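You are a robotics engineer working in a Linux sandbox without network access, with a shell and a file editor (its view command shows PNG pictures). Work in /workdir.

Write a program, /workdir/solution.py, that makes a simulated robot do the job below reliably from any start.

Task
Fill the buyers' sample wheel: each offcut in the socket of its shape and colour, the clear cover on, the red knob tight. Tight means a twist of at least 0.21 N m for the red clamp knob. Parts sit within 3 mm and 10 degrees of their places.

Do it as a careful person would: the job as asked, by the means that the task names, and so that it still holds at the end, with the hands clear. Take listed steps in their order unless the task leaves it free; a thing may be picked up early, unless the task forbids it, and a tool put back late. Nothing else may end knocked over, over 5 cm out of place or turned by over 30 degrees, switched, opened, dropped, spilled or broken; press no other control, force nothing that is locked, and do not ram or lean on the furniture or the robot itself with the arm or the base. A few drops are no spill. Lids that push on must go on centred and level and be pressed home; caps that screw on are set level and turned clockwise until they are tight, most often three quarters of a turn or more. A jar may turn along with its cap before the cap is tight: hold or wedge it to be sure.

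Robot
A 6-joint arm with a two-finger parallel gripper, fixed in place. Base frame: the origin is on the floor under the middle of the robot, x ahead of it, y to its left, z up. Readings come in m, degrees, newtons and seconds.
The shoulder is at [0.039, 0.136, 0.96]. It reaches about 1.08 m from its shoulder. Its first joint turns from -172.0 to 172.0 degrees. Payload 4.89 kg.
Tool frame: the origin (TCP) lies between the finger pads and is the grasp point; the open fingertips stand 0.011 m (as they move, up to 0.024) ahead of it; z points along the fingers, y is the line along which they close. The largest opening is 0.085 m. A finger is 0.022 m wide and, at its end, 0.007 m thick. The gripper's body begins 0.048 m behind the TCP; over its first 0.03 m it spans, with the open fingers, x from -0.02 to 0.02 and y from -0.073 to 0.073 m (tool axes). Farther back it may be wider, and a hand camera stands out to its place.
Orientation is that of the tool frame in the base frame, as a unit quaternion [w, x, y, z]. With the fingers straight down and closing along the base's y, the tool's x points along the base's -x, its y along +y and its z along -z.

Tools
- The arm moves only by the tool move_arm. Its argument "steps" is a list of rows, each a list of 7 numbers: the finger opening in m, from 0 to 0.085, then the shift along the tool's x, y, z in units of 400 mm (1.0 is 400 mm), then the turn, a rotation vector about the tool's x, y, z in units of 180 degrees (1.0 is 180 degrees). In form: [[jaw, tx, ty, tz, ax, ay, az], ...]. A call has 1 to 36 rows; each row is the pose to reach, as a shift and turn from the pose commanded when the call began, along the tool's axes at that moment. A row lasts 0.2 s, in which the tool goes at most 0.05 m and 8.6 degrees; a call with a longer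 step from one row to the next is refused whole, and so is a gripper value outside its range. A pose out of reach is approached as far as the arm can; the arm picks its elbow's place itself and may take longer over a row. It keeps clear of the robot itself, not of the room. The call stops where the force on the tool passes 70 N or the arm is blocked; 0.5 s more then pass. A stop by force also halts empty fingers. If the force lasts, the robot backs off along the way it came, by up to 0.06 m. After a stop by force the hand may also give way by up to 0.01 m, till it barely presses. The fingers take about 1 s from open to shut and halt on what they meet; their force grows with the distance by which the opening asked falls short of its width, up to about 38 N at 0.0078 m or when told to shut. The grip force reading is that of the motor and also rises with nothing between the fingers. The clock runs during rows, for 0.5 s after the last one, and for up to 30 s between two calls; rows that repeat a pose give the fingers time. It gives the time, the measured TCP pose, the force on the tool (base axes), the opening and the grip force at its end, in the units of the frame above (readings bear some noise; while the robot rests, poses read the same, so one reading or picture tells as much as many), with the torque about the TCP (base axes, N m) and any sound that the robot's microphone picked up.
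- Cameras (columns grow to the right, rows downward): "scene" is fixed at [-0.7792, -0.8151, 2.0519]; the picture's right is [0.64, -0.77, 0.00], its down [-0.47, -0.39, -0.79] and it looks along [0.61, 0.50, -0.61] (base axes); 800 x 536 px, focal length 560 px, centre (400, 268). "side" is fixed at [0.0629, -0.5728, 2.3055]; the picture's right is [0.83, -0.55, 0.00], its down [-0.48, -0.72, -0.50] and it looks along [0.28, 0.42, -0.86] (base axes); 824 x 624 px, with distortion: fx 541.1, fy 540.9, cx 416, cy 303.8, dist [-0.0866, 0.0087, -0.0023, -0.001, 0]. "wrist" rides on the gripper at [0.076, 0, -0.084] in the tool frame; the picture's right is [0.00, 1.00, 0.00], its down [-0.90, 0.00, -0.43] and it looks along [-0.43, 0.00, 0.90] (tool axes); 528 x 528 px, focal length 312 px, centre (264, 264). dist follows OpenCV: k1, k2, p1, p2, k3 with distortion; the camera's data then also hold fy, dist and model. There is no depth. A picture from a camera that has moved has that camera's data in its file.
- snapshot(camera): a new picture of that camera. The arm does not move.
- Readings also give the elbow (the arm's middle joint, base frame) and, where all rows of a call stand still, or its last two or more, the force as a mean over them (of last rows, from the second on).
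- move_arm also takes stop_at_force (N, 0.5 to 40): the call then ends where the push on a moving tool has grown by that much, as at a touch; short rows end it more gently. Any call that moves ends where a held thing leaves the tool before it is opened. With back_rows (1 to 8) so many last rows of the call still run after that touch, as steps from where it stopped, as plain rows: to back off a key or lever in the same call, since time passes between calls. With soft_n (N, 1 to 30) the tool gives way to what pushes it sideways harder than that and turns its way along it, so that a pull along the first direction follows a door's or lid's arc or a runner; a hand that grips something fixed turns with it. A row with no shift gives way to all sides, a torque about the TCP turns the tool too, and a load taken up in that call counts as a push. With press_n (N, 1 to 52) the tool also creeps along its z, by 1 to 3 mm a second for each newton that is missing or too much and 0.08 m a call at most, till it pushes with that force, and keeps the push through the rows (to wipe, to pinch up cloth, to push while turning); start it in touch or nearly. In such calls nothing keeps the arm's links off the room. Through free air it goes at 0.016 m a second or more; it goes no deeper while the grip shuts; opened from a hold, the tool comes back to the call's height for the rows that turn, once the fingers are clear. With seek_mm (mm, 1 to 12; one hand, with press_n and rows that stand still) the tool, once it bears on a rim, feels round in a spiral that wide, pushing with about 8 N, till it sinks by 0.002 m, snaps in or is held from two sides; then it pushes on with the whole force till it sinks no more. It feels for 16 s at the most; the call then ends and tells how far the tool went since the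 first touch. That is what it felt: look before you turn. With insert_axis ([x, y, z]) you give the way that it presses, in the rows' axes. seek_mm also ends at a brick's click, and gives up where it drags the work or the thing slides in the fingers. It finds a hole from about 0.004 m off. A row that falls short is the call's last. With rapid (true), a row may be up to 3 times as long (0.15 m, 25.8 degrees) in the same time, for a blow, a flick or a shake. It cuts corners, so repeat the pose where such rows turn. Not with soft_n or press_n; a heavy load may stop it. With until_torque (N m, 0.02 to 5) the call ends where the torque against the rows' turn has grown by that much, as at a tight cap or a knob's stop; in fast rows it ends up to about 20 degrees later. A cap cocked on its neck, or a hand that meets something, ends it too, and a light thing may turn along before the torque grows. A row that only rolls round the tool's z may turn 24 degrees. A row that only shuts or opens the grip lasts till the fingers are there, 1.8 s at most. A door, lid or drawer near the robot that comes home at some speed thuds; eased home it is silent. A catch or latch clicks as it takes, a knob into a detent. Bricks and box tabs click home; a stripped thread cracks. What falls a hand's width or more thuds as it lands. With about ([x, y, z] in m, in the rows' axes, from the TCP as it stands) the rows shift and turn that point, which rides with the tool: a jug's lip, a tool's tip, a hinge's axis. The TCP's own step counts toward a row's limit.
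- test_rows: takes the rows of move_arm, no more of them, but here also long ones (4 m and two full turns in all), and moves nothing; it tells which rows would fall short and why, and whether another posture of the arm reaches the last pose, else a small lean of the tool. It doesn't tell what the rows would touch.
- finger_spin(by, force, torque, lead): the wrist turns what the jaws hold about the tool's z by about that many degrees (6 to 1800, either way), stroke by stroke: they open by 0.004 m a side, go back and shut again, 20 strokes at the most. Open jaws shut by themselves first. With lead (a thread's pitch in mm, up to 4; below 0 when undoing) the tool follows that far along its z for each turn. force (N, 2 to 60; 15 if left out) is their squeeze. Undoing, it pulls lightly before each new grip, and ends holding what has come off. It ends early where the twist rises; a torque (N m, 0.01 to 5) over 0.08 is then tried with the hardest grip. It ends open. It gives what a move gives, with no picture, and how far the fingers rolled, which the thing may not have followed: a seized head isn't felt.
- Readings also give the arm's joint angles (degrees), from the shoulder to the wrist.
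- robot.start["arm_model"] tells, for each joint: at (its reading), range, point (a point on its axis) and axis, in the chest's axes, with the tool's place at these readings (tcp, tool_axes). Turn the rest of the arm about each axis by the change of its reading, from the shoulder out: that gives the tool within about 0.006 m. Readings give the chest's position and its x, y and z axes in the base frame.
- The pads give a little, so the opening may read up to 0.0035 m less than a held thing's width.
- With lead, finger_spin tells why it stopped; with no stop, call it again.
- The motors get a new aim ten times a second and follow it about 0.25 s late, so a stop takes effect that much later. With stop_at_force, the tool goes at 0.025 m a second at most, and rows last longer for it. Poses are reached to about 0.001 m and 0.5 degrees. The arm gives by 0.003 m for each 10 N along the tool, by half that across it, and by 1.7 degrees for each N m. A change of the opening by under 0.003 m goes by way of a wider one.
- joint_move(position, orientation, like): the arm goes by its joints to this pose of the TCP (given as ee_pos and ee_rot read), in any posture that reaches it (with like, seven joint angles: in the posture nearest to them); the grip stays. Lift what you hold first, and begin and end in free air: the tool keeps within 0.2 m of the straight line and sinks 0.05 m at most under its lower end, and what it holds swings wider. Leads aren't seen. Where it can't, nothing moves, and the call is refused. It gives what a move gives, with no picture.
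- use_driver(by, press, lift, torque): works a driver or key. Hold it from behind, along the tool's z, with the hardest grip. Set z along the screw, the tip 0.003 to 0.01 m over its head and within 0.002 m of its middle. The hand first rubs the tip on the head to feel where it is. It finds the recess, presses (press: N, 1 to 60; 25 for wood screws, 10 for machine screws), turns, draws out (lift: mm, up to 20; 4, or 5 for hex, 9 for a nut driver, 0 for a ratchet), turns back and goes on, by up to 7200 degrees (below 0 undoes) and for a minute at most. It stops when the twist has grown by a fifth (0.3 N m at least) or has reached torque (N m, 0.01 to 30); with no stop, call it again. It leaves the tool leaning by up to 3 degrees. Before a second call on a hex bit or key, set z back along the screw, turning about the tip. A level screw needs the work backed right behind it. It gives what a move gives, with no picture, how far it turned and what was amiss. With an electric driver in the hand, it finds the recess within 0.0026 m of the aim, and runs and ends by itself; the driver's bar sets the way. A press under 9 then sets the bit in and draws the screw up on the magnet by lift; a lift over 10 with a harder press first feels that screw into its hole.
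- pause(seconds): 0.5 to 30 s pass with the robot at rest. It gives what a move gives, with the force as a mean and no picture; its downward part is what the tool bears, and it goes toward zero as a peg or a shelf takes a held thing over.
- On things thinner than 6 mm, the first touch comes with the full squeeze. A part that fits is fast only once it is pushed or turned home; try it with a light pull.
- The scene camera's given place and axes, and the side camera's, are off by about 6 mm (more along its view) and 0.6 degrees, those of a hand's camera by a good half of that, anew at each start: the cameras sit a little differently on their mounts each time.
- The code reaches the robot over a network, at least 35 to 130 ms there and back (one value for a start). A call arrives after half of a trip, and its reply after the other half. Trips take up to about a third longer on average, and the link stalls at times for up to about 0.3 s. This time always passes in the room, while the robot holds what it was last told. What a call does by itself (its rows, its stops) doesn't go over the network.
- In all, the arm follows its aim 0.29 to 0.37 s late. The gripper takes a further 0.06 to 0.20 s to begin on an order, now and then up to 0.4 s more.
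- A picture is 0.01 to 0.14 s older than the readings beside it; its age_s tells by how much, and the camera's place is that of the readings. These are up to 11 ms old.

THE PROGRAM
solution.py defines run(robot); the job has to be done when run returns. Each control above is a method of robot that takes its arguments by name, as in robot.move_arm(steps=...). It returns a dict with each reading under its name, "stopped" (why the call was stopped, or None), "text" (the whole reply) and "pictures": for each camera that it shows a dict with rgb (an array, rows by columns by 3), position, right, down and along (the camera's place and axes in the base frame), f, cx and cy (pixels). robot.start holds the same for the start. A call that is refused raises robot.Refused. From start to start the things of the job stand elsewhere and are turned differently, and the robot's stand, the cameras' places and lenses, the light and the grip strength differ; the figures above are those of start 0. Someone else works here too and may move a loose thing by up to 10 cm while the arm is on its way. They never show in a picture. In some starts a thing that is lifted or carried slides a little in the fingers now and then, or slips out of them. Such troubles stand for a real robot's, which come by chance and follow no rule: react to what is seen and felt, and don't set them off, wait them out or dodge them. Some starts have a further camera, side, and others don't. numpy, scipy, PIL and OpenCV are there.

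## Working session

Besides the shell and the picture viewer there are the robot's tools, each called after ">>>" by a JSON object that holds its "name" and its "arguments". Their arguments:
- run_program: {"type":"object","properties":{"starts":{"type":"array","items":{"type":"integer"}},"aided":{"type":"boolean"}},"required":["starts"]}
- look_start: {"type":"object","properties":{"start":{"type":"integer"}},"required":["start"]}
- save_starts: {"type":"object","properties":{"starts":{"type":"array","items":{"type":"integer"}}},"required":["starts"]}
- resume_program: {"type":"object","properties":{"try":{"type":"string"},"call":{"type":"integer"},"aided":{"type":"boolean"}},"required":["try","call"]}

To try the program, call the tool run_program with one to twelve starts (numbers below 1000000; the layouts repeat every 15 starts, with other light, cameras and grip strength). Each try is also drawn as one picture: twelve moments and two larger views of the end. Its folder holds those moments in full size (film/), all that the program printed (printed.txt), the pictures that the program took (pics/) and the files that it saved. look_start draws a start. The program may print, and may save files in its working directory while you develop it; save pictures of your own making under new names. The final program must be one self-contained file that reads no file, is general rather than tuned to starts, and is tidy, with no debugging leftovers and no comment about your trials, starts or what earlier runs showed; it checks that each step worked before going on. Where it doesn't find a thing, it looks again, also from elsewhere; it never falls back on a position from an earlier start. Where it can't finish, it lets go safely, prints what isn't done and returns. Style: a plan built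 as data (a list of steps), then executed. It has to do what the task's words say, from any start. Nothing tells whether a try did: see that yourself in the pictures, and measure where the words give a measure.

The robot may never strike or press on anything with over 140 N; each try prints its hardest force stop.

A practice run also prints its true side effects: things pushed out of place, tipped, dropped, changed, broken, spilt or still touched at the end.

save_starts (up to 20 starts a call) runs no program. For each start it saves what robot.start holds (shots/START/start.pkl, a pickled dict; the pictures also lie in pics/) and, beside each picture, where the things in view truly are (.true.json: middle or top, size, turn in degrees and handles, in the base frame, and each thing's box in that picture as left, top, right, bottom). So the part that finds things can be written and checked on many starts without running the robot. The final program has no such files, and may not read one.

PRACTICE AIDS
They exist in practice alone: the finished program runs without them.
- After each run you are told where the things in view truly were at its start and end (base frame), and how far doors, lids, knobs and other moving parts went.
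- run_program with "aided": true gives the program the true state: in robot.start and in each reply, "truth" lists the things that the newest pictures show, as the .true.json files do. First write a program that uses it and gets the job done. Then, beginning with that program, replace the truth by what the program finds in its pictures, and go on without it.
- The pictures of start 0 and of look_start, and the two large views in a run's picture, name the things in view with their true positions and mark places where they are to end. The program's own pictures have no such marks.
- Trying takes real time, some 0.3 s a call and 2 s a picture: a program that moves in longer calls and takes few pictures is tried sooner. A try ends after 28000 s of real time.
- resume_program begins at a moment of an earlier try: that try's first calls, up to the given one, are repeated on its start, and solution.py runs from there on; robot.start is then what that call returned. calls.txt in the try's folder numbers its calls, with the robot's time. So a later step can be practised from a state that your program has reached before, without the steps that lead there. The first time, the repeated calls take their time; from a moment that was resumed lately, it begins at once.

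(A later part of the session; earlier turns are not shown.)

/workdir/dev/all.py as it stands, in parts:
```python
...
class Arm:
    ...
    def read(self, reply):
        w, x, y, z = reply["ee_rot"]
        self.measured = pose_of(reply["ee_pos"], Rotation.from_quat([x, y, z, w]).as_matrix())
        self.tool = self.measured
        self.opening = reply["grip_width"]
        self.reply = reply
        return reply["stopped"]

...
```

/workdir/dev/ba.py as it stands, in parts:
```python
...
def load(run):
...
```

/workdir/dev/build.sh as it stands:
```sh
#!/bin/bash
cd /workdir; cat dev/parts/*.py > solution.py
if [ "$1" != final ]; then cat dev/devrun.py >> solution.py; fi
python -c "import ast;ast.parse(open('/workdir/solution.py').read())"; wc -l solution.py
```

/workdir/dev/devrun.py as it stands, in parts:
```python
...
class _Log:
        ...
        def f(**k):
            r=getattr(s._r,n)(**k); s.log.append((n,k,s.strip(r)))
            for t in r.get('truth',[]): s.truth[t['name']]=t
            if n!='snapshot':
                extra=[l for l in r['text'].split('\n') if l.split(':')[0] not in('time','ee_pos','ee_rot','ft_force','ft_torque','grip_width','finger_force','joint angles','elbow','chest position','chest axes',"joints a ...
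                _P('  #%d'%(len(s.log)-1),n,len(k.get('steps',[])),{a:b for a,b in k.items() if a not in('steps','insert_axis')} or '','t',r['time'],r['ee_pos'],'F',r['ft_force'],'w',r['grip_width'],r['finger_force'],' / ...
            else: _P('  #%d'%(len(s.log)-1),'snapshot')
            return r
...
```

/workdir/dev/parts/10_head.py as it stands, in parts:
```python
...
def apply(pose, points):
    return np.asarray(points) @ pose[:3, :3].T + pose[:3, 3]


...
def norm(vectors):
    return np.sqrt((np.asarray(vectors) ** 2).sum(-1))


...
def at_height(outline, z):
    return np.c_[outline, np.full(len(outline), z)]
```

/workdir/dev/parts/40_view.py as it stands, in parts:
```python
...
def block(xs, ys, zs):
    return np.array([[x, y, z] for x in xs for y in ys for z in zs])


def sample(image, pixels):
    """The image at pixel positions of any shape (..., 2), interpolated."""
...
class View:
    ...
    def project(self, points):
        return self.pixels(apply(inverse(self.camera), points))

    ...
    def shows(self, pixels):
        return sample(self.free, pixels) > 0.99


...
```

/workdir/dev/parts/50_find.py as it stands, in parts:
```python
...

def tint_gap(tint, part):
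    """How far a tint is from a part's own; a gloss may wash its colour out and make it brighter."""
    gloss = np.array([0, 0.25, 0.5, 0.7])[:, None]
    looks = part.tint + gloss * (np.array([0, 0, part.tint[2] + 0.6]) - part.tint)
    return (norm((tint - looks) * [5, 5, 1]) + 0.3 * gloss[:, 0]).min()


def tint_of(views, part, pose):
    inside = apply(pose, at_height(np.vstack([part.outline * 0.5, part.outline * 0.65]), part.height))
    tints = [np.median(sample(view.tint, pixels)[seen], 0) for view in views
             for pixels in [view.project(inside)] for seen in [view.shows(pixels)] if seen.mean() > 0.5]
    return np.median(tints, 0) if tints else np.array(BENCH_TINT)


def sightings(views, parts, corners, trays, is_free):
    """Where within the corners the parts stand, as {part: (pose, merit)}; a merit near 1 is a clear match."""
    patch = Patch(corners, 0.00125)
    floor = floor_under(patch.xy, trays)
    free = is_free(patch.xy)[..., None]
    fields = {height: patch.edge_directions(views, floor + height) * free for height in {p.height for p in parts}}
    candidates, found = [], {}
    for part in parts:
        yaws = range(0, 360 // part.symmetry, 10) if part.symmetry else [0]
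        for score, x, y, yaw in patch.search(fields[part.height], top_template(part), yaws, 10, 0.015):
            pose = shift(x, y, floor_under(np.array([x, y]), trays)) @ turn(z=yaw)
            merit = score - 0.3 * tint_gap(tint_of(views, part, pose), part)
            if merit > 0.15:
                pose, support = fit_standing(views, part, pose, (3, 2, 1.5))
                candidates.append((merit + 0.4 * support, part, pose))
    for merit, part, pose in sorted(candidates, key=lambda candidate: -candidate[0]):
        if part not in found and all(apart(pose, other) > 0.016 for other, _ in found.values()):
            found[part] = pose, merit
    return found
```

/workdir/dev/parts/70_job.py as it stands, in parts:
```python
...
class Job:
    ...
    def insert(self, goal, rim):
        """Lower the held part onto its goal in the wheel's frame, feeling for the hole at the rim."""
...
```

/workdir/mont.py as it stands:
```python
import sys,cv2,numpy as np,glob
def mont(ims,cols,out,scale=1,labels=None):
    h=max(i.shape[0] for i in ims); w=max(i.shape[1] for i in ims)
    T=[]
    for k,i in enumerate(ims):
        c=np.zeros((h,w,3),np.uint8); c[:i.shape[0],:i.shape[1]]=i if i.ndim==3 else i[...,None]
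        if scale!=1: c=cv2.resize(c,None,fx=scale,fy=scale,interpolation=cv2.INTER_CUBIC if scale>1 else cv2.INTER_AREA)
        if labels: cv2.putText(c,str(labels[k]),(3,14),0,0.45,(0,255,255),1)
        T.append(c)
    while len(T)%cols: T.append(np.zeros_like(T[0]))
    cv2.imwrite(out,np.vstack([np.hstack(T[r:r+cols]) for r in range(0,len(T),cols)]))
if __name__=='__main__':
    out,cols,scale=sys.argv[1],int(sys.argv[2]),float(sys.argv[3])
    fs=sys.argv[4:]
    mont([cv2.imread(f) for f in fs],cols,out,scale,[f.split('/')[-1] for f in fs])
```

>>> {"name": "run_program", "arguments": {"starts": [30], "aided": true}}

```text
start 30: the program ran to its end; ended at 783 s after 358 calls; force stops 0; side effects: none; picture: runs/009_start30/film.png
truly, at the start (base frame, m): sample wheel middle [0.859, -0.336, 0.786], turned -82.0 degrees; brass hexagon middle [0.841, 0.005, 0.764], turned -147.0 degrees; aluminium square middle [0.765, -0.095, 0.764], turned -158.0 degrees; copper round middle [0.655, -0.149, 0.76], turned -42.0 degrees; cast iron pentagon middle [0.963, -0.164, 0.76], turned -77.0 degrees; nylon rod middle [0.85, -0.162, 0.764], turned 145.0 degrees; rusty steel flat middle [0.918, -0.051, 0.764], turned -65.0 degrees; zinc triangle middle [0.562, -0.155, 0.76], turned 1.0 degrees; bakelite oval middle [1.02, 0.015, 0.76], turned 114.0 degrees; lead half round middle [0.79, 0.035, 0.764], turned 15.0 degrees; clear cover disc middle [0.851, -0.65, 0.756], turned -20.0 degrees; red clamp knob middle [0.684, -0.501, 0.749], turned -59.0 degrees
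truly, at the end (base frame, m): sample wheel middle [0.859, -0.336, 0.786], turned -82.0 degrees; brass hexagon middle [0.794, -0.346, 0.772], turned -84.0 degrees; aluminium square middle [0.815, -0.385, 0.772], turned 138.0 degrees; copper round middle [0.857, -0.402, 0.772], turned -43.0 degrees; cast iron pentagon middle [0.901, -0.388, 0.772], turned -105.0 degrees; nylon rod middle [0.924, -0.349, 0.772], turned -1.0 degrees; rusty steel flat middle [0.917, -0.306, 0.772], turned 119.0 degrees; zinc triangle middle [0.886, -0.275, 0.772], turned -81.0 degrees; bakelite oval middle [0.839, -0.274, 0.772], turned 19.0 degrees; lead half round middle [0.804, -0.302, 0.772], turned -123.0 degrees; clear cover disc middle [0.859, -0.336, 0.805], turned 79.0 degrees; red clamp knob middle [0.859, -0.336, 0.826], turned -65.0 degrees; offcut tray middle [0.83, -0.07, 0.746], turned -90.0 degrees
the brass hexagon in its socket: the brass hexagon could not be gripped
the brass hexagon in its socket: the brass hexagon could not be gripped
done: the wheel is filled and clamped
cpu 68 calls 359
```

```bash
cd /workdir; wc -l dev/parts/*; cut -c1-230 runs/009_start30/trace.txt | sed -n '26,110p'
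```

```text
   94 dev/parts/10_head.py
   58 dev/parts/20_parts.py
  148 dev/parts/30_arm.py
  207 dev/parts/40_view.py
  170 dev/parts/50_find.py
  158 dev/parts/60_room.py
  383 dev/parts/70_job.py
 1218 total
sightings lead hal 1.01 [788.  33.] bakelite 0.98 [1021.   13.] zinc tri 0.93 [ 561. -158.] brass he 0.90 [841.   4.] clear co 0.90 [ 851. -652.] cast iro 0.88 [ 962. -165.] rusty st 0.88 [918. -53.] red clam 0.84 [ 684. -502.] ny
plan_move copper round cost 0
  #25 move_arm 13  t 62.2 [0.6545, -0.1502, 0.8615] F [0.3, -0.2, -1.5] w 0.0326 0.0 
  #26 snapshot
sightings zinc tri 0.81 [ 560. -157.] copper r 0.78 [ 656. -150.]
  #27 move_arm 1  t 63.9 [0.6547, -0.1489, 0.8231] F [0.6, 1.4, 0.2] w 0.0326 0.2 
  #28 snapshot
sightings copper r 0.97 [ 656. -150.] zinc tri 0.89 [ 561. -157.]
  #29 move_arm 1  t 65.7 [0.6562, -0.1499, 0.821] F [0.2, 1.0, -0.4] w 0.0326 0.0 
  #30 move_arm 9 {'stop_at_force': 4} t 68.2 [0.6565, -0.15, 0.78] F [-0.9, 0.3, -0.1] w 0.0326 0.0 
  #31 snapshot
fit_standing sup 0.95 d [ 0.1 -0.3  0.1] [ 656.2 -150.2  760.1] yaw -30.0 tilt 0.0 TRUE [0.655, -0.149, 0.76] yaw -42.0 tilt 0
  #32 move_arm 1  t 69.4 [0.6564, -0.1504, 0.7814] F [0.2, -0.5, -1.0] w 0.0326 0.1 
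  #33 move_arm 1  t 70.7 [0.6564, -0.1503, 0.7813] F [0.2, 0.7, 0.3] w 0.0217 43.3 mean force: [-0.09, 0.12, -0.18]
  #34 snapshot
fit_held sup 0.78 d [-0.2  0.1 -0. ] rv[0. 0. 0.] [ 656.1 -150.1  760. ] yaw -30.2 tilt 0.4 TRUE [0.655, -0.149, 0.76] yaw -42.0 tilt 0
  #35 move_arm 3  t 72.2 [0.6561, -0.1508, 0.8365] F [0.5, 0.2, -1.1] w 0.0217 43.6 
  #36 move_arm 13  t 75.6 [0.8576, -0.4017, 0.8458] F [-0.2, 0.7, -2.1] w 0.0217 43.9 
  #37 snapshot
fit_held sup 0.78 d [-0.   0.  -0.1] rv[0. 0. 0.] [ 857.  -401.2  824.3] yaw -31.7 tilt 0.2 TRUE [0.856, -0.401, 0.824] yaw -43.0 tilt 1
fit_wheel sup 0.60 d [-0.9  0.5  0. ] rv[ 0.  0. -0.]
  #38 move_arm 2  t 76.9 [0.8581, -0.4029, 0.8122] F [-0.6, -0.2, -0.9] w 0.0217 43.4 
  #39 snapshot
fit_held sup 0.68 d [-0.1  0.  -0.1] rv[0. 0. 0.] [ 857.3 -402.6  790.9] yaw -32.2 tilt 0.2 TRUE [0.856, -0.402, 0.791] yaw -44.0 tilt 0
fit_wheel sup 0.66 d [ 0.7 -0.2  0. ] rv[0.  0.  0.1]
  #40 move_arm 1  t 78.1 [0.8579, -0.4026, 0.8101] F [0.6, -0.1, -1.0] w 0.0217 43.9 
  #41 move_arm 5 {'stop_at_force': 6} t 80.0 [0.8585, -0.4028, 0.7933] F [-0.5, 0.5, 0.9] w 0.0217 43.1 stopped in row 5: the force on the tool changed by as much as was asked; the commanded pose now lies on the row's line, as far
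  #42 move_arm 1  t 81.1 [0.8575, -0.4023, 0.7934] F [0.4, 0.9, 0.0] w 0.0298 0.1 mean force: [0.01, -0.26, -0.15]
  #43 move_arm 3  t 82.5 [0.8577, -0.4021, 0.8492] F [-0.3, 0.0, 0.2] w 0.0298 0.1 
  #44 snapshot
fit_standing sup 0.76 d [-0.1  0.1 -0.5] [ 857.3 -402.4  778.5] yaw -31.8 tilt 0.0 TRUE [0.857, -0.402, 0.772] yaw -43.0 tilt 0
plan_move aluminium square cost 0
  #45 move_arm 10  t 85.6 [0.7668, -0.0949, 0.8641] F [0.1, -0.6, 0.1] w 0.0308 0.1 
  #46 snapshot
sightings aluminiu 0.88 [765. -95.] nylon ro 0.72 [ 851. -164.]
  #47 move_arm 1  t 87.4 [0.7661, -0.0945, 0.8271] F [0.8, 0.1, -0.4] w 0.0308 0.0 
  #48 snapshot
sightings aluminiu 0.90 [765. -95.]
  #49 move_arm 1  t 89.2 [0.7647, -0.0962, 0.8251] F [-0.5, 0.4, -1.1] w 0.0308 0.0 
  #50 move_arm 9 {'stop_at_force': 4} t 91.7 [0.7648, -0.0963, 0.7837] F [-0.8, -0.2, 0.4] w 0.0308 0.2 
  #51 snapshot
fit_standing sup 0.69 d [1.2 0.2 0.1] [766.4 -95.  764.1] yaw 22.4 tilt 0.0 TRUE [0.765, -0.095, 0.764] yaw -158.0 tilt 0
  #52 move_arm 1  t 92.8 [0.767, -0.095, 0.7851] F [0.5, 0.2, -0.5] w 0.0308 0.0 
  #53 move_arm 1  t 94.2 [0.7671, -0.095, 0.7851] F [0.3, 0.3, 0.6] w 0.0192 44.0 mean force: [-0.05, -0.08, 0.11]
  #54 snapshot
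fit_held sup 0.81 d [-0.2 -0.  -0. ] rv[ 0.  -0.  -0.1] [766.5 -95.7 764. ] yaw 22.3 tilt 0.1 TRUE [0.765, -0.096, 0.764] yaw -158.0 tilt 0
  #55 move_arm 3  t 95.7 [0.7671, -0.095, 0.8405] F [0.4, -0.5, -1.1] w 0.0192 43.8 
  #56 move_arm 12  t 98.9 [0.8148, -0.3863, 0.8481] F [0.1, -0.4, -0.7] w 0.0192 43.7 
  #57 snapshot
fit_held sup 0.94 d [ 0.1 -0.   0.1] rv[ 0. -0.  0.] [ 814.5 -386.1  826.8] yaw -41.7 tilt 0.1 TRUE [0.813, -0.385, 0.827] yaw 138.0 tilt 0
fit_wheel sup 0.77 d [-0.3  0.8  0. ] rv[ 0.   0.  -0.1]
  #58 move_arm 2  t 100.2 [0.8169, -0.3853, 0.8108] F [0.4, 0.1, -0.5] w 0.0192 43.5 
  #59 snapshot
fit_held sup 0.94 d [-0.1  0.  -0. ] rv[-0.   0.1 -0. ] [ 816.4 -385.   789.2] yaw -42.1 tilt 0.1 TRUE [0.815, -0.384, 0.789] yaw 138.0 tilt 0
fit_wheel sup 0.67 d [ 0.4 -0.3  0. ] rv[ 0.   0.  -0.1]
  #60 move_arm 1  t 101.3 [0.8162, -0.3863, 0.8104] F [0.2, 1.0, -0.1] w 0.0192 43.6 
  #61 move_arm 5 {'stop_at_force': 6} t 103.2 [0.8166, -0.3861, 0.7934] F [0.5, 0.3, 0.1] w 0.0192 43.7 stopped in row 5: the force on the tool changed by as much as was asked; the commanded pose now lies on the row's line, as far
  #62 move_arm 1  t 104.6 [0.8159, -0.3855, 0.7934] F [0.0, -0.4, 0.2] w 0.0283 0.0 mean force: [0.21, -0.32, 0.17]
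  #63 move_arm 3  t 106.0 [0.8163, -0.3848, 0.8471] F [1.2, 0.1, 0.5] w 0.0283 0.0 
  #64 snapshot
fit_standing sup 0.75 d [0.1 0.1 0.4] [ 815.8 -385.4  779.4] yaw -42.3 tilt 0.0 TRUE [0.815, -0.385, 0.772] yaw 138.0 tilt 0
plan_move brass hexagon cost 0
  #65 move_arm 9  t 108.8 [0.8412, 0.0033, 0.8663] F [0.1, -0.1, -0.4] w 0.0335 0.1 
  #66 snapshot
sightings lead hal 1.09 [790.  35.] brass he 1.01 [841.   5.] rusty st 0.89 [919. -53.]
  #67 move_arm 2  t 110.6 [0.8404, 0.0049, 0.8265] F [1.1, -0.2, -0.1] w 0.0335 0.1 
  #68 snapshot
sightings lead hal 1.07 [790.  35.] rusty st 0.66 [918. -52.] brass he 0.59 [901. -11.]
  #69 move_arm 20  t 116.1 [0.8176, 0.012, 0.9712] F [0.0, -1.0, -0.3] w 0.0852 0.0 
  #70 snapshot
  #71 move_arm 16  t 120.2 [0.8272, 0.0276, 0.9705] F [-0.7, 0.4, 0.0] w 0.0852 0.0 
  #72 snapshot
  #73 move_arm 17  t 124.6 [0.828, -0.0175, 0.9701] F [0.8, -0.1, -0.2] w 0.0852 0.0 
  #74 snapshot
sightings lead hal 1.10 [790.  35.] rusty st 1.05 [919. -52.] cast iro 1.03 [ 962. -166.] nylon ro 1.01 [ 849. -164.] bakelite 1.00 [1021.   14.] brass he 0.95 [900. -11.]
plan_move brass hexagon cost 0
  #75 move_arm 19  t 131.3 [0.8997, -0.011, 0.8653] F [-0.4, -0.2, 1.2] w 0.0333 0.0 
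  #76 snapshot
sightings rusty st 0.94 [918. -52.] lead hal 0.83 [788.  35.] nylon ro 0.62 [900. -13.] bakelite 0.46 [1000.   22.]
  #77 move_arm 14  t 135.6 [0.8775, -0.0037, 0.971] F [-0.4, 0.1, 0.8] w 0.0854 0.1 
  #78 snapshot
  #79 move_arm 16  t 139.7 [0.8863, 0.0121, 0.9709] F [-1.0, 0.1, 0.5] w 0.0854 0.1 
  #80 snapshot
  #81 move_arm 17  t 144.0 [0.8858, -0.0339, 0.9697] F [0.3, 0.3, -0.5] w 0.0854 0.0 
  #82 snapshot
```

View /workdir/runs/009_start30/film.png

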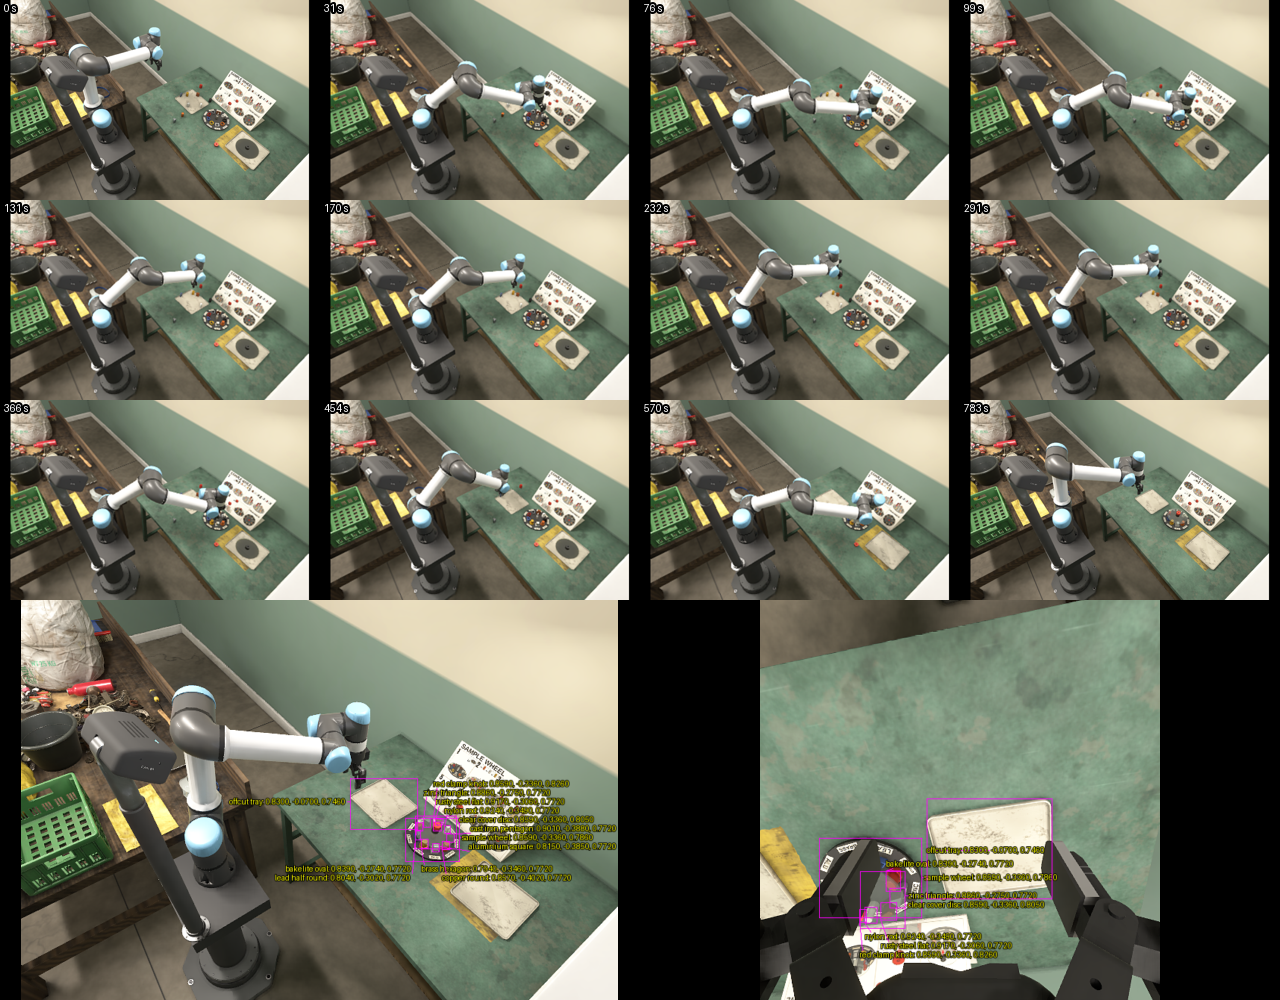

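```bash
cd /workdir; ls runs/009_start30/pics | head -40 | tr '\n' ' '; cat > dev/show.py <<'E'
import sys,glob,cv2,pickle
sys.path.insert(0,'/workdir')
from mont import mont
def pic_files(run):
    L=pickle.load(open(run+'/log.pkl','rb')); calls=[i for i,e in enumerate(L) if e[0]=='snapshot']
    fs=sorted(glob.glob(run+'/pics/*wrist.png'),key=lambda f:int(f.split('/')[-1].split('_')[0]))
    return dict(zip(calls,fs[len(fs)-len(calls):])),L
if __name__=='__main__':
    F,L=pic_files('/workdir/runs/'+sys.argv[1]); ks=list(map(int,sys.argv[3:]))
    mont([cv2.imread(F[k]) for k in ks],min(len(ks),int(3.1/float(sys.argv[2]))),'/workdir/v/a.png',float(sys.argv[2]),ks)
E
python dev/show.py 009_start30 1 66 68 76; grep -n "brass he" runs/009_start30/trace.txt | cut -c1-200 | tail -8
```

```text
000_scene.json 000_scene.png 000_side.json 000_side.png 000_wrist.json 000_wrist.png 002_wrist.json 002_wrist.png 005_wrist.json 005_wrist.png 007_wrist.json 007_wrist.png 009_wrist.json 009_wrist.png 012_wrist.json 012_wrist.png 014_wrist.json 014_wrist.png 016_wrist.json 016_wrist.png 019_wrist.json 019_wrist.png 022_wrist.json 022_wrist.png 024_wrist.json 024_wrist.png 027_wrist.json 027_wrist.png 029_wrist.json 029_wrist.png 032_wrist.json 032_wrist.png 034_wrist.json 034_wrist.png 038_wrist.json 038_wrist.png 041_wrist.json 041_wrist.png 045_wrist.json 045_wrist.png 202:plan_move brass hexagon cost 0
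212:sightings bakelite 1.08 [1022.   15.] cast iro 1.06 [ 962. -166.] rusty st 1.06 [918. -52.] lead hal 1.04 [789.  35.] nylon ro 1.04 [ 849. -164.] brass he 0.81 [899. -11.]
213:plan_move brass hexagon cost 0
223:sightings cast iro 1.10 [ 962. -166.] bakelite 1.09 [1021.   15.] lead hal 1.08 [789.  35.] rusty st 1.06 [918. -52.] nylon ro 0.97 [ 849. -164.] brass he 0.86 [899. -11.]
224:PRINT the brass hexagon in its socket: the brass hexagon could not be gripped
226:plan_move brass hexagon cost 0
229:sightings rusty st 0.98 [919. -52.] lead hal 0.88 [789.  35.] brass he 0.68 [900. -11.]
232:sightings rusty st 0.87 [918. -53.] lead hal 0.83 [788.  35.] brass he 0.67 [900. -11.]
```

View /workdir/v/a.png

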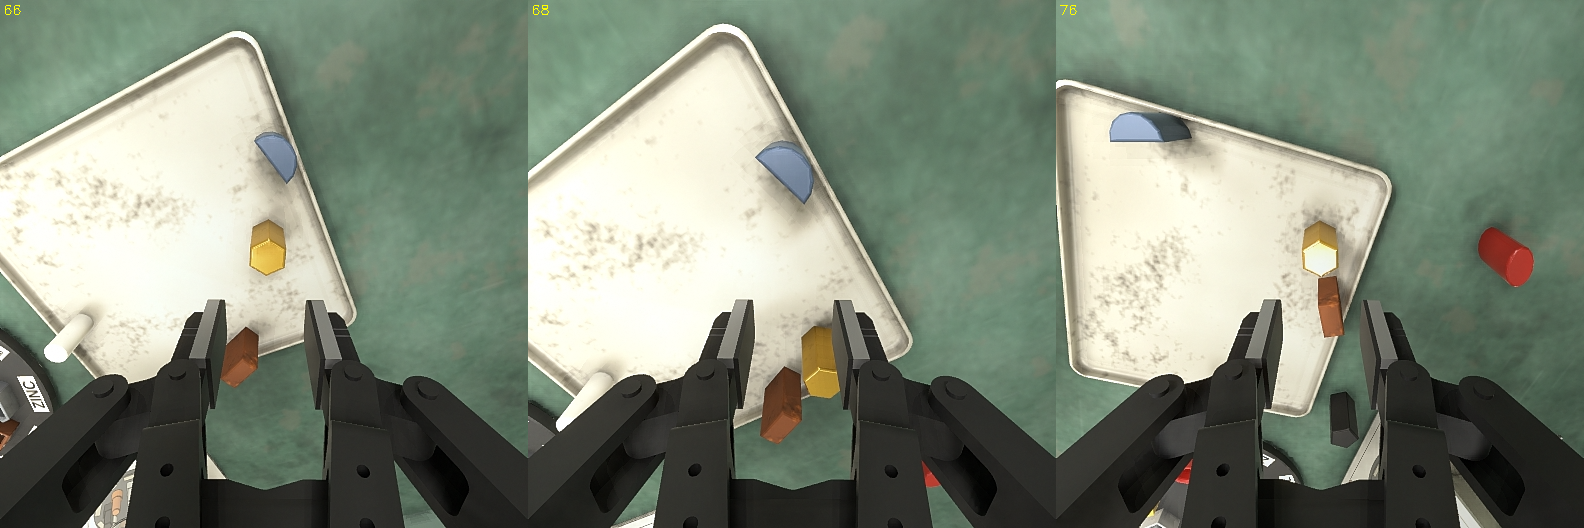

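```bash
cd /workdir; python - <<'E'
p='dev/parts/50_find.py'; s=open(p).read()
i=s.index("def tint_gap("); j=s.index("def sightings(")
s=s[:i]+'''def tint_gap(views, part, pose):
    """How far the colour at a pose is from a part's; its sides are darker, its top may glint white."""
    top = at_height(np.vstack([part.outline * 0.5, part.outline * 0.65]), part.height)
    core = block([-0.002, 0.002], [-0.002, 0.002], np.linspace(0.15, 0.5, 4) * part.height)
    gloss = np.array([0, 0.3, 0.6, 0.9])
    gaps = []
    for points, shade in ((top, 0), (core, -0.35)):
        tints = [np.median(sample(view.tint, pixels)[seen], 0) for view in views
                 for pixels in [view.project(apply(pose, points))] for seen in [view.shows(pixels)]
                 if seen.mean() > 0.5]
        if tints:
            matt = np.add(part.tint, [0, 0, shade])
            looks = matt + gloss[:, None] * ([0, 0, part.tint[2] + 0.6] - matt)
            gaps.append((norm((np.median(tints, 0) - looks) * [5, 5, 0.9]) + 0.4 * gloss).min())
    return 0.7 * min(gaps) + 0.3 * max(gaps) if gaps else np.inf


'''+s[j:]
s=s.replace("tint_gap(tint_of(views, part, pose), part)","tint_gap(views, part, pose)")
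open(p,'w').write(s)
E
dev/build.sh; n=$(grep -n "plan_move clear" runs/009_start30/trace.txt | head -1 | cut -d: -f1); cut -c1-330 runs/009_start30/trace.txt | tail -n +$n; ls runs/009_start30; cat runs/009_start30/printed.txt | head
```

```text
1270 solution.py
plan_move clear cover cost 28
  #307 move_arm 23  t 546.8 [0.832, -0.6412, 0.8539] F [-0.2, -0.3, -0.8] w 0.0409 0.1 
  #308 snapshot
sightings clear co 0.93 [ 851. -650.]
  #309 move_arm 1  t 547.9 [0.8444, -0.6454, 0.8185] F [-0.1, 0.5, -0.3] w 0.0409 0.0 
  #310 snapshot
sightings clear co 0.94 [ 850. -650.]
  #311 move_arm 1  t 549.1 [0.8457, -0.6476, 0.8167] F [-0.8, 0.4, -0.3] w 0.0409 0.1 
  #312 move_arm 9 {'stop_at_force': 4} t 551.6 [0.8443, -0.647, 0.7762] F [-0.7, -0.5, 0.3] w 0.0409 0.0 
  #313 snapshot
fit_standing sup 0.79 d [0.3 0.3 0. ] [ 850.7 -649.9  756. ] yaw 150.0 tilt 0.0 TRUE [0.851, -0.65, 0.756] yaw -20.0 tilt 0
  #314 move_arm 1  t 552.8 [0.8454, -0.6472, 0.7753] F [-0.2, 0.0, 0.2] w 0.0409 0.0 
  #315 move_arm 1  t 554.3 [0.8452, -0.6473, 0.7764] F [-1.1, -1.1, 1.6] w 0.0291 43.7 mean force: [-0.08, -0.04, 0.27]
  #316 snapshot
fit_held sup 0.74 d [0.  0.2 0. ] rv[-0. -0.  0.] [ 850.3 -650.6  756.1] yaw 149.6 tilt 0.3 TRUE [0.851, -0.651, 0.756] yaw -20.0 tilt 0
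  #317 move_arm 3  t 555.8 [0.8454, -0.647, 0.8302] F [0.2, -0.7, -1.0] w 0.0291 43.9 
  #318 move_arm 26  t 562.0 [0.8546, -0.3419, 0.8805] F [-0.6, 0.2, -0.8] w 0.0291 43.8 
  #319 snapshot
fit_held sup 0.80 d [0.2 0.  0. ] rv[-0. -0. -0.] [ 856.8 -336.9  860.1] yaw -111.5 tilt 0.2 TRUE [0.857, -0.336, 0.86] yaw 79.0 tilt 0
fit_wheel sup 0.95 d [-0.1  0.5  0. ] rv[0. 0. 0.]
  #320 move_arm 1  t 563.1 [0.857, -0.3428, 0.8692] F [-0.2, 0.5, -2.0] w 0.0291 43.8 
  #321 snapshot
fit_held sup 0.83 d [ 0.1 -0.   0. ] rv[-0. -0.  0.] [ 859.2 -337.7  848.8] yaw -112.1 tilt 0.3 TRUE [0.859, -0.336, 0.849] yaw 79.0 tilt 1
fit_wheel sup 0.98 d [ 0.1 -0.   0. ] rv[ 0.  0. -0.]
  #322 move_arm 1  t 564.2 [0.8566, -0.3427, 0.8676] F [-0.2, 0.4, -1.9] w 0.0291 43.6 
  #323 move_arm 10 {'stop_at_force': 6} t 567.2 [0.8568, -0.3421, 0.8259] F [0.6, -0.6, 0.0] w 0.0291 43.6 stopped in row 10: the force on the tool changed by as much as was asked; the commanded pose now lies on the row's line, as far along as the tool got
  #324 move_arm 1  t 568.6 [0.8568, -0.3421, 0.8259] F [-0.6, -0.2, 0.2] w 0.0375 0.1 mean force: [0.08, -0.01, 0.0]
  #325 move_arm 3  t 570.0 [0.8572, -0.3422, 0.8804] F [0.4, -0.8, -0.4] w 0.0375 0.0 
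  #326 snapshot
fit_standing sup 0.83 d [0.2 0.2 1.2] [ 859.1 -337.1  806.2] yaw -111.9 tilt 0.0 TRUE [0.859, -0.336, 0.805] yaw 79.0 tilt 0
plan_move red clamp knob cost 0
  #327 move_arm 13  t 573.6 [0.6821, -0.5013, 0.8466] F [-0.7, -0.1, 0.2] w 0.0427 0.0 
  #328 snapshot
sightings red clam 0.80 [ 684. -502.]
  #329 move_arm 1  t 574.8 [0.6852, -0.5018, 0.8083] F [0.0, 0.1, -0.2] w 0.0427 0.0 
  #330 snapshot
sightings red clam 0.73 [ 685. -502.]
  #331 move_arm 1  t 575.9 [0.6844, -0.5012, 0.8064] F [-0.4, 0.0, 0.1] w 0.0427 0.0 
  #332 move_arm 9 {'stop_at_force': 4} t 578.4 [0.6838, -0.5017, 0.7656] F [0.3, 0.7, 0.1] w 0.0427 0.1 
  #333 snapshot
fit_standing sup 0.57 d [ 0.2 -0.2  0. ] [ 684.8 -502.1  749. ] yaw -45.0 tilt 0.0 TRUE [0.684, -0.501, 0.749] yaw -59.0 tilt 0
  #334 move_arm 1  t 579.5 [0.6845, -0.5022, 0.7655] F [0.2, -0.5, 0.0] w 0.0427 0.1 
  #335 move_arm 1  t 580.9 [0.6845, -0.5027, 0.767] F [-0.8, -0.1, 0.4] w 0.0312 43.4 mean force: [-0.13, 0.23, 0.53]
  #336 snapshot
fit_held sup 0.64 d [ 0.3 -0.1  0.1] rv[-0. -0.  0.] [ 684.6 -502.8  749.1] yaw -45.4 tilt 0.3 TRUE [0.684, -0.502, 0.749] yaw -59.0 tilt 0
  #337 move_arm 3  t 582.4 [0.6852, -0.5019, 0.8214] F [0.2, -0.1, 0.8] w 0.0312 43.7 
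  #338 move_arm 11  t 585.4 [0.8575, -0.336, 0.9064] F [-0.8, -0.2, -0.4] w 0.0312 44.1 
  #339 snapshot
fit_held sup 0.43 d [ 0. -0.  0.] rv[-0. -0.  0.] [ 857.5 -336.5  888.7] yaw -36.9 tilt 0.1 TRUE [0.857, -0.335, 0.889] yaw -50.0 tilt 0
fit_wheel sup 0.82 d [-0.4  0.5  0. ] rv[0. 0. 0.]
  #340 move_arm 3  t 586.9 [0.8596, -0.3365, 0.8624] F [0.2, 0.2, -0.1] w 0.0312 44.1 
  #341 snapshot
fit_held sup 0.52 d [ 0.1 -0.   0. ] rv[-0. -0.  0.] [ 859.5 -337.   844.8] yaw -36.4 tilt 0.1 TRUE [0.859, -0.336, 0.844] yaw -50.0 tilt 0
fit_wheel sup 0.78 d [-0.2 -0.1  0. ] rv[ 0.  0. -0.]
  #342 move_arm 1  t 588.0 [0.8595, -0.3367, 0.8612] F [-0.1, 0.6, 0.6] w 0.0312 44.1 
  #343 move_arm 3 {'stop_at_force': 6} t 589.6 [0.86, -0.3369, 0.8518] F [0.3, -0.1, 0.7] w 0.0312 44.2 stopped in row 3: the force on the tool changed by as much as was asked; the commanded pose now lies on the row's line, as far along as the tool got
  #344 move_arm 1  t 590.7 [0.8591, -0.3365, 0.852] F [0.6, -0.6, 0.3] w 0.0405 0.0 mean force: [0.12, -0.04, -0.07]
  #345 move_arm 3  t 592.1 [0.8601, -0.337, 0.9059] F [-0.2, 0.7, -0.2] w 0.0405 0.0 
  #346 snapshot
fit_standing sup 0.74 d [-0.  -0.1  1.5] [ 859.2 -336.7  835.1] yaw -36.9 tilt 0.0 TRUE [0.859, -0.336, 0.834] yaw -50.0 tilt 0
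  #347 move_arm 1  t 593.9 [0.8599, -0.3356, 0.8784] F [-0.1, -0.4, 0.9] w 0.0432 0.1 
  #348 snapshot
  #349 move_arm 6 {'stop_at_force': 4} t 596.0 [0.858, -0.3363, 0.8526] F [-0.5, -0.7, -0.1] w 0.0432 0.0 
  #350 snapshot
  #351 move_arm 1  t 597.1 [0.858, -0.3363, 0.8527] F [0.8, 0.2, -0.2] w 0.0432 0.1 
  #352 finger_spin 0 {'by': 720, 'force': 20, 'torque': 0.3, 'lead': 1.25} t 653.0 [0.8593, -0.3365, 0.8508] F [-0.2, 0.0, 0.5] w 0.0474 0.0 mean force: [-0.07, -0.16, 0.02] / fingers rolled: 720.0 / strokes: 6
  #353 finger_spin 0 {'by': 720, 'force': 20, 'torque': 0.3, 'lead': 1.25} t 709.0 [0.8595, -0.3368, 0.8491] F [-0.4, 0.3, -0.7] w 0.0474 0.0 mean force: [0.07, 0.19, -0.27] / fingers rolled: 720.0 / strokes: 6
  #354 finger_spin 0 {'by': 720, 'force': 20, 'torque': 0.3, 'lead': 1.25} t 764.6 [0.8592, -0.3367, 0.8472] F [0.2, -0.3, -0.2] w 0.0474 0.1 mean force: [-0.15, -0.1, 0.07] / fingers rolled: 720.0 / strokes: 6
  #355 finger_spin 0 {'by': 720, 'force': 20, 'torque': 0.3, 'lead': 1.25} t 778.2 [0.8592, -0.3367, 0.8474] F [0.2, 0.1, -0.7] w 0.0474 0.0 mean force: [-0.14, 0.03, 0.1] / fingers rolled: 8.0 / strokes: 2 / stopped: the twist at the wrist rose to the torque asked for
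  #356 move_arm 3  t 780.2 [0.8596, -0.3365, 0.8875] F [1.0, -0.2, -0.3] w 0.0433 0.0 
  #357 snapshot
fit_standing sup 0.72 d [0.1 0.  1.7] [ 859.3 -336.6  827.7] yaw -81.9 tilt 0.0 TRUE [0.859, -0.336, 0.826] yaw -65.0 tilt 0
  #358 move_arm 9  t 783.1 [0.5983, -0.095, 1.0447] F [-0.6, -0.3, -0.4] w 0.0853 0.0 
PRINT done: the wheel is filled and clamped
PRINT cpu 68 calls 359
calls.txt
film
film.png
log.pkl
pics
printed.txt
solution.py
trace.txt
the brass hexagon in its socket: the brass hexagon could not be gripped
the brass hexagon in its socket: the brass hexagon could not be gripped
done: the wheel is filled and clamped
cpu 68 calls 359
```

>>> {"name": "run_program", "arguments": {"starts": [31,32,33,34,35,36,37], "aided": true}}

```text
start 31: the program ran to its end; ended at 247 s after 158 calls; force stops 0; side effects: none; picture: runs/010_start31/film.png
truly, at the start (base frame, m): sample wheel middle [0.899, -0.271, 0.786], turned -94.0 degrees; brass hexagon middle [1.057, 0.042, 0.76], turned -113.0 degrees; aluminium square middle [0.635, 0.089, 0.76], turned 79.0 degrees; copper round middle [0.958, -0.122, 0.76], turned 72.0 degrees; cast iron pentagon middle [0.707, -0.211, 0.76], turned 128.0 degrees; nylon rod middle [0.739, 0.086, 0.76], turned -151.0 degrees; rusty steel flat middle [0.812, -0.043, 0.764], turned -16.0 degrees; zinc triangle middle [0.875, -0.016, 0.764], turned -44.0 degrees; bakelite oval middle [0.904, -0.119, 0.76], turned -144.0 degrees; lead half round middle [0.69, -0.028, 0.76], turned -75.0 degrees; clear cover disc middle [0.894, -0.499, 0.756], turned -90.0 degrees; red clamp knob middle [0.747, -0.46, 0.749], turned -19.0 degrees
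truly, at the end (base frame, m): sample wheel middle [0.899, -0.271, 0.786], turned -94.0 degrees; brass hexagon middle [0.834, -0.266, 0.772], turned -154.0 degrees; aluminium square middle [0.846, -0.31, 0.772], turned 36.0 degrees; copper round middle [0.884, -0.335, 0.772], turned 58.0 degrees; cast iron pentagon middle [0.928, -0.329, 0.772], turned 25.0 degrees; nylon rod middle [0.96, -0.297, 0.772], turned 39.0 degrees; rusty steel flat middle [0.963, -0.253, 0.772], turned 107.0 degrees; zinc triangle middle [0.875, -0.016, 0.764], turned -44.0 degrees; bakelite oval middle [0.904, -0.119, 0.76], turned -144.0 degrees; lead half round middle [0.727, -0.05, 0.747], turned -132.0 degrees; clear cover disc middle [0.894, -0.499, 0.756], turned -90.0 degrees; red clamp knob middle [0.747, -0.46, 0.749], turned -19.0 degrees; offcut tray middle [0.88, 0.03, 0.746], turned -90.0 degrees
the lead half round in its socket: the lead half round left the fingers
stopping: the arm was stopped in row 2: the held thing left the tool; the commanded pose is now the measured one
not done: the lead half round in its socket; the bakelite oval in its socket; the zinc triangle in its socket; the clear cover on; the red knob on the stud; the red knob tight
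cpu 32 calls 159

start 32: the program ran to its end; ended at 509 s after 256 calls; force stops 0; side effects: none; picture: runs/010_start32/film.png
truly, at the start (base frame, m): sample wheel middle [0.786, -0.268, 0.786], turned -90.0 degrees; brass hexagon middle [0.873, 0.137, 0.76], turned 139.0 degrees; aluminium square middle [0.944, -0.206, 0.76], turned 164.0 degrees; copper round middle [0.968, 0.06, 0.76], turned 138.0 degrees; cast iron pentagon middle [0.625, -0.289, 0.76], turned -27.0 degrees; nylon rod middle [0.779, -0.087, 0.764], turned -162.0 degrees; rusty steel flat middle [0.607, -0.209, 0.76], turned -38.0 degrees; zinc triangle middle [0.709, -0.015, 0.764], turned 71.0 degrees; bakelite oval middle [0.545, -0.089, 0.76], turned -38.0 degrees; lead half round middle [0.606, 0.061, 0.76], turned -106.0 degrees; clear cover disc middle [0.801, -0.596, 0.756], turned -74.0 degrees; red clamp knob middle [0.512, -0.381, 0.749], turned 112.0 degrees
truly, at the end (base frame, m): sample wheel middle [0.786, -0.268, 0.786], turned -90.0 degrees; brass hexagon middle [0.72, -0.268, 0.772], turned 90.0 degrees; aluminium square middle [0.735, -0.31, 0.772], turned 130.0 degrees; copper round middle [0.774, -0.332, 0.772], turned -156.0 degrees; cast iron pentagon middle [0.819, -0.324, 0.772], turned -44.0 degrees; nylon rod middle [0.847, -0.29, 0.772], turned 178.0 degrees; rusty steel flat middle [0.847, -0.245, 0.772], turned -70.0 degrees; zinc triangle middle [0.817, -0.208, 0.772], turned 30.0 degrees; bakelite oval middle [0.774, -0.203, 0.772], turned 9.0 degrees; lead half round middle [0.735, -0.226, 0.772], turned -130.0 degrees; clear cover disc middle [0.786, -0.268, 0.805], turned 106.0 degrees; red clamp knob middle [0.786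, -0.268, 0.826], turned 124.0 degrees; offcut tray middle [0.78, -0.02, 0.746], turned -90.0 degrees
done: the wheel is filled and clamped
cpu 36 calls 257

start 33: the program ran to its end; ended at 562 s after 285 calls; force stops 0; side effects: none; picture: runs/010_start33/film.png
truly, at the start (base frame, m): sample wheel middle [0.702, -0.27, 0.786], turned -89.0 degrees; brass hexagon middle [0.674, 0.186, 0.76], turned 3.0 degrees; aluminium square middle [0.932, 0.022, 0.76], turned 28.0 degrees; copper round middle [0.692, -0.056, 0.764], turned 105.0 degrees; cast iron pentagon middle [0.498, -0.1, 0.76], turned 17.0 degrees; nylon rod middle [0.88, -0.014, 0.76], turned -59.0 degrees; rusty steel flat middle [0.615, -0.104, 0.76], turned 177.0 degrees; zinc triangle middle [0.663, 0.06, 0.764], turned 107.0 degrees; bakelite oval middle [0.497, 0.079, 0.76], turned 172.0 degrees; lead half round middle [0.566, 0.087, 0.76], turned 141.0 degrees; clear cover disc middle [0.744, -0.496, 0.756], turned -92.0 degrees; red clamp knob middle [0.539, -0.647, 0.749], turned 86.0 degrees; offcut tray middle [0.73, 0.03, 0.746], turned -90.0 degrees
truly, at the end (base frame, m): sample wheel middle [0.702, -0.27, 0.786], turned -89.0 degrees; brass hexagon middle [0.637, -0.271, 0.772], turned -28.0 degrees; aluminium square middle [0.653, -0.313, 0.772], turned -49.0 degrees; copper round middle [0.692, -0.335, 0.772], turned 82.0 degrees; cast iron pentagon middle [0.735, -0.325, 0.772], turned 30.0 degrees; nylon rod middle [0.764, -0.291, 0.772], turned -78.0 degrees; rusty steel flat middle [0.764, -0.246, 0.772], turned 111.0 degrees; zinc triangle middle [0.733, -0.21, 0.772], turned 31.0 degrees; bakelite oval middle [0.689, -0.205, 0.772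], turned -168.0 degrees; lead half round middle [0.651, -0.229, 0.772], turned -129.0 degrees; clear cover disc middle [0.702, -0.27, 0.805], turned -76.0 degrees; red clamp knob middle [0.702, -0.27, 0.826], turned 102.0 degrees; offcut tray middle [0.73, 0.03, 0.746], turned -90.0 degrees
the zinc triangle in its socket: the zinc triangle stopped 4 mm short of its seat
done: the wheel is filled and clamped
cpu 36 calls 286

start 34: the program ran to its end; ended at 551 s after 263 calls; force stops 0; side effects: none; picture: runs/010_start34/film.png
truly, at the start (base frame, m): sample wheel middle [0.787, -0.274, 0.786], turned -91.0 degrees; brass hexagon middle [0.959, 0.149, 0.76], turned 107.0 degrees; aluminium square middle [0.906, -0.006, 0.764], turned 105.0 degrees; copper round middle [0.675, 0.056, 0.76], turned -141.0 degrees; cast iron pentagon middle [0.93, -0.236, 0.76], turned 177.0 degrees; nylon rod middle [0.966, -0.163, 0.76], turned -58.0 degrees; rusty steel flat middle [0.978, -0.035, 0.76], turned -73.0 degrees; zinc triangle middle [0.977, 0.03, 0.76], turned 162.0 degrees; bakelite oval middle [0.91, 0.142, 0.76], turned 68.0 degrees; lead half round middle [0.602, -0.092, 0.76], turned -82.0 degrees; clear cover disc middle [0.852, -0.602, 0.756], turned -78.0 degrees; red clamp knob middle [0.687, -0.63, 0.749], turned -161.0 degrees; offcut tray middle [0.83, -0.02, 0.746], turned -90.0 degrees
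truly, at the end (base frame, m): sample wheel middle [0.787, -0.273, 0.786], turned -91.0 degrees; brass hexagon middle [0.721, -0.272, 0.772], turned -151.0 degrees; aluminium square middle [0.736, -0.314, 0.772], turned 39.0 degrees; copper round middle [0.774, -0.338, 0.772], turned 178.0 degrees; cast iron pentagon middle [0.819, -0.332, 0.772], turned 174.0 degrees; nylon rod middle [0.849, -0.296, 0.772], turned 41.0 degrees; rusty steel flat middle [0.849, -0.252, 0.772], turned 110.0 degrees; zinc triangle middle [0.824, -0.217, 0.772], turned -91.0 degrees; bakelite oval middle [0.776, -0.209, 0.772], turned 7.0 degrees; lead half round middle [0.738, -0.23, 0.772], turned -131.0 degrees; clear cover disc middle [0.787, -0.274, 0.805], turned 101.0 degrees; red clamp knob middle [0.787, -0.273, 0.826], turned -147.0 degrees; offcut tray middle [0.83, -0.02, 0.746], turned -90.0 degrees
done: the wheel is filled and clamped
cpu 36 calls 264

start 35: the program ran to its end; ended at 509 s after 257 calls; force stops 0; side effects: none; picture: runs/010_start35/film.png
truly, at the start (base frame, m): sample wheel middle [0.668, -0.271, 0.786], turned -5.0 degrees; brass hexagon middle [0.833, -0.223, 0.76], turned 120.0 degrees; aluminium square middle [0.623, -0.102, 0.76], turned 171.0 degrees; copper round middle [0.731, -0.088, 0.764], turned 115.0 degrees; cast iron pentagon middle [0.883, 0.142, 0.76], turned -65.0 degrees; nylon rod middle [0.88, -0.174, 0.76], turned -178.0 degrees; rusty steel flat middle [0.601, 0.046, 0.76], turned 167.0 degrees; zinc triangle middle [0.782, -0.001, 0.764], turned -128.0 degrees; bakelite oval middle [0.813, 0.05, 0.764], turned 171.0 degrees; lead half round middle [0.84, -0.397, 0.76], turned 17.0 degrees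; clear cover disc middle [0.781, -0.536, 0.756], turned -94.0 degrees; red clamp knob middle [0.645, -0.746, 0.749], turned 127.0 degrees; offcut tray middle [0.78, -0.02, 0.746], turned -90.0 degrees
truly, at the end (base frame, m): sample wheel middle [0.668, -0.271, 0.786], turned -5.0 degrees; brass hexagon middle [0.661, -0.336, 0.772], turned 113.0 degrees; aluminium square middle [0.705, -0.325, 0.772], turned -146.0 degrees; copper round middle [0.731, -0.288, 0.772], turned 99.0 degrees; cast iron pentagon middle [0.729, -0.243, 0.772], turned -101.0 degrees; nylon rod middle [0.696, -0.211, 0.772], turned 171.0 degrees; rusty steel flat middle [0.651, -0.207, 0.772], turned -165.0 degrees; zinc triangle middle [0.617, -0.234, 0.772], turned -125.0 degrees; bakelite oval middle [0.602, -0.275, 0.772], turned 94.0 degrees; lead half round middle [0.621, -0.316, 0.772], turned -46.0 degrees; clear cover disc middle [0.668, -0.27, 0.805], turned -84.0 degrees; red clamp knob middle [0.668, -0.271, 0.826], turned -61.0 degrees; offcut tray middle [0.78, -0.02, 0.746], turned -90.0 degrees
done: the wheel is filled and clamped
cpu 36 calls 258

start 36: the program ran to its end; ended at 637 s after 319 calls; force stops 0; side effects: none; picture: runs/010_start36/film.png
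truly, at the start (base frame, m): sample wheel middle [0.728, -0.295, 0.786], turned -89.0 degrees; brass hexagon middle [0.566, -0.371, 0.76], turned 106.0 degrees; aluminium square middle [0.642, -0.074, 0.764], turned 168.0 degrees; copper round middle [0.639, -0.031, 0.764], turned -34.0 degrees; cast iron pentagon middle [0.564, 0.058, 0.76], turned -177.0 degrees; nylon rod middle [0.829, 0.168, 0.76], turned -121.0 degrees; rusty steel flat middle [0.788, -0.02, 0.764], turned -7.0 degrees; zinc triangle middle [0.69, -0.009, 0.764], turned 50.0 degrees; bakelite oval middle [0.939, -0.042, 0.76], turned -85.0 degrees; lead half round middle [0.791, -0.159, 0.76], turned -15.0 degrees; clear cover disc middle [0.752, -0.586, 0.756], turned -89.0 degrees; red clamp knob middle [0.58, -0.459, 0.749], turned 137.0 degrees; offcut tray middle [0.73, -0.02, 0.746], turned -90.0 degrees
truly, at the end (base frame, m): sample wheel middle [0.728, -0.295, 0.786], turned -89.0 degrees; brass hexagon middle [0.662, -0.295, 0.772], turned 151.0 degrees; aluminium square middle [0.679, -0.337, 0.772], turned 131.0 degrees; copper round middle [0.718, -0.359, 0.772], turned -13.0 degrees; cast iron pentagon middle [0.762, -0.352, 0.772], turned 173.0 degrees; rusty steel flat middle [0.79, -0.27, 0.772], turned -70.0 degrees; zinc triangle middle [0.759, -0.234, 0.772], turned 31.0 degrees; bakelite oval middle [0.715, -0.23, 0.772], turned 11.0 degrees; lead half round middle [0.678, -0.254, 0.772], turned -131.0 degrees; clear cover disc middle [0.728, -0.294, 0.805], turned -72.0 degrees; red clamp knob middle [0.728, -0.295, 0.826], turned 153.0 degrees; offcut tray middle [0.73, -0.02, 0.746], turned -90.0 degrees
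the aluminium square in its socket: the aluminium square stopped 18 mm short of its seat
the bakelite oval in its socket: the bakelite oval stopped 3 mm short of its seat
done: the wheel is filled and clamped
cpu 38 calls 320

start 37: the program ran to its end; ended at 248 s after 178 calls; force stops 0; side effects: none; picture: runs/010_start37/film.png
truly, at the start (base frame, m): sample wheel middle [0.77, -0.245, 0.786], turned -90.0 degrees; brass hexagon middle [0.962, 0.048, 0.76], turned 105.0 degrees; aluminium square middle [0.901, 0.176, 0.76], turned 177.0 degrees; copper round middle [0.573, -0.153, 0.76], turned -93.0 degrees; cast iron pentagon middle [0.616, -0.287, 0.76], turned 11.0 degrees; nylon rod middle [0.651, 0.077, 0.76], turned -117.0 degrees; rusty steel flat middle [0.908, -0.161, 0.76], turned 144.0 degrees; zinc triangle middle [0.631, -0.138, 0.76], turned 87.0 degrees; bakelite oval middle [0.702, 0.08, 0.764], turned 138.0 degrees; lead half round middle [0.708, -0.019, 0.764], turned -30.0 degrees; clear cover disc middle [0.791, -0.527, 0.756], turned -167.0 degrees; red clamp knob middle [0.614, -0.363, 0.749], turned -156.0 degrees
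truly, at the end (base frame, m): sample wheel middle [0.77, -0.245, 0.786], turned -90.0 degrees; brass hexagon middle [0.704, -0.245, 0.772], turned 90.0 degrees; aluminium square middle [0.719, -0.287, 0.772], turned 130.0 degrees; copper round middle [0.758, -0.31, 0.772], turned -103.0 degrees; cast iron pentagon middle [0.802, -0.301, 0.772], turned 32.0 degrees; nylon rod middle [0.832, -0.268, 0.772], turned -152.0 degrees; rusty steel flat middle [0.833, -0.223, 0.772], turned 110.0 degrees; zinc triangle middle [0.631, -0.138, 0.76], turned 87.0 degrees; bakelite oval middle [0.767, -0.217, 0.772], turned -167.0 degrees; lead half round middle [0.721, -0.203, 0.772], turned -129.0 degrees; clear cover disc middle [0.791, -0.527, 0.756], turned -167.0 degrees; red clamp knob middle [0.614, -0.363, 0.749], turned -156.0 degrees; offcut tray middle [0.78, 0.03, 0.746], turned -90.0 degrees; sample wheel leaflet middle [1.062, -0.254, 0.873], turned -92.0 degrees; cover tray middle [0.792, -0.54, 0.746], turned -79.0 degrees
the bakelite oval in its socket: the bakelite oval left the fingers
stopping: the arm was stopped in row 1: the held thing left the tool; the commanded pose is now the measured one
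not done: the bakelite oval in its socket; the zinc triangle in its socket; the clear cover on; the red knob on the stud; the red knob tight
cpu 33 calls 179
```

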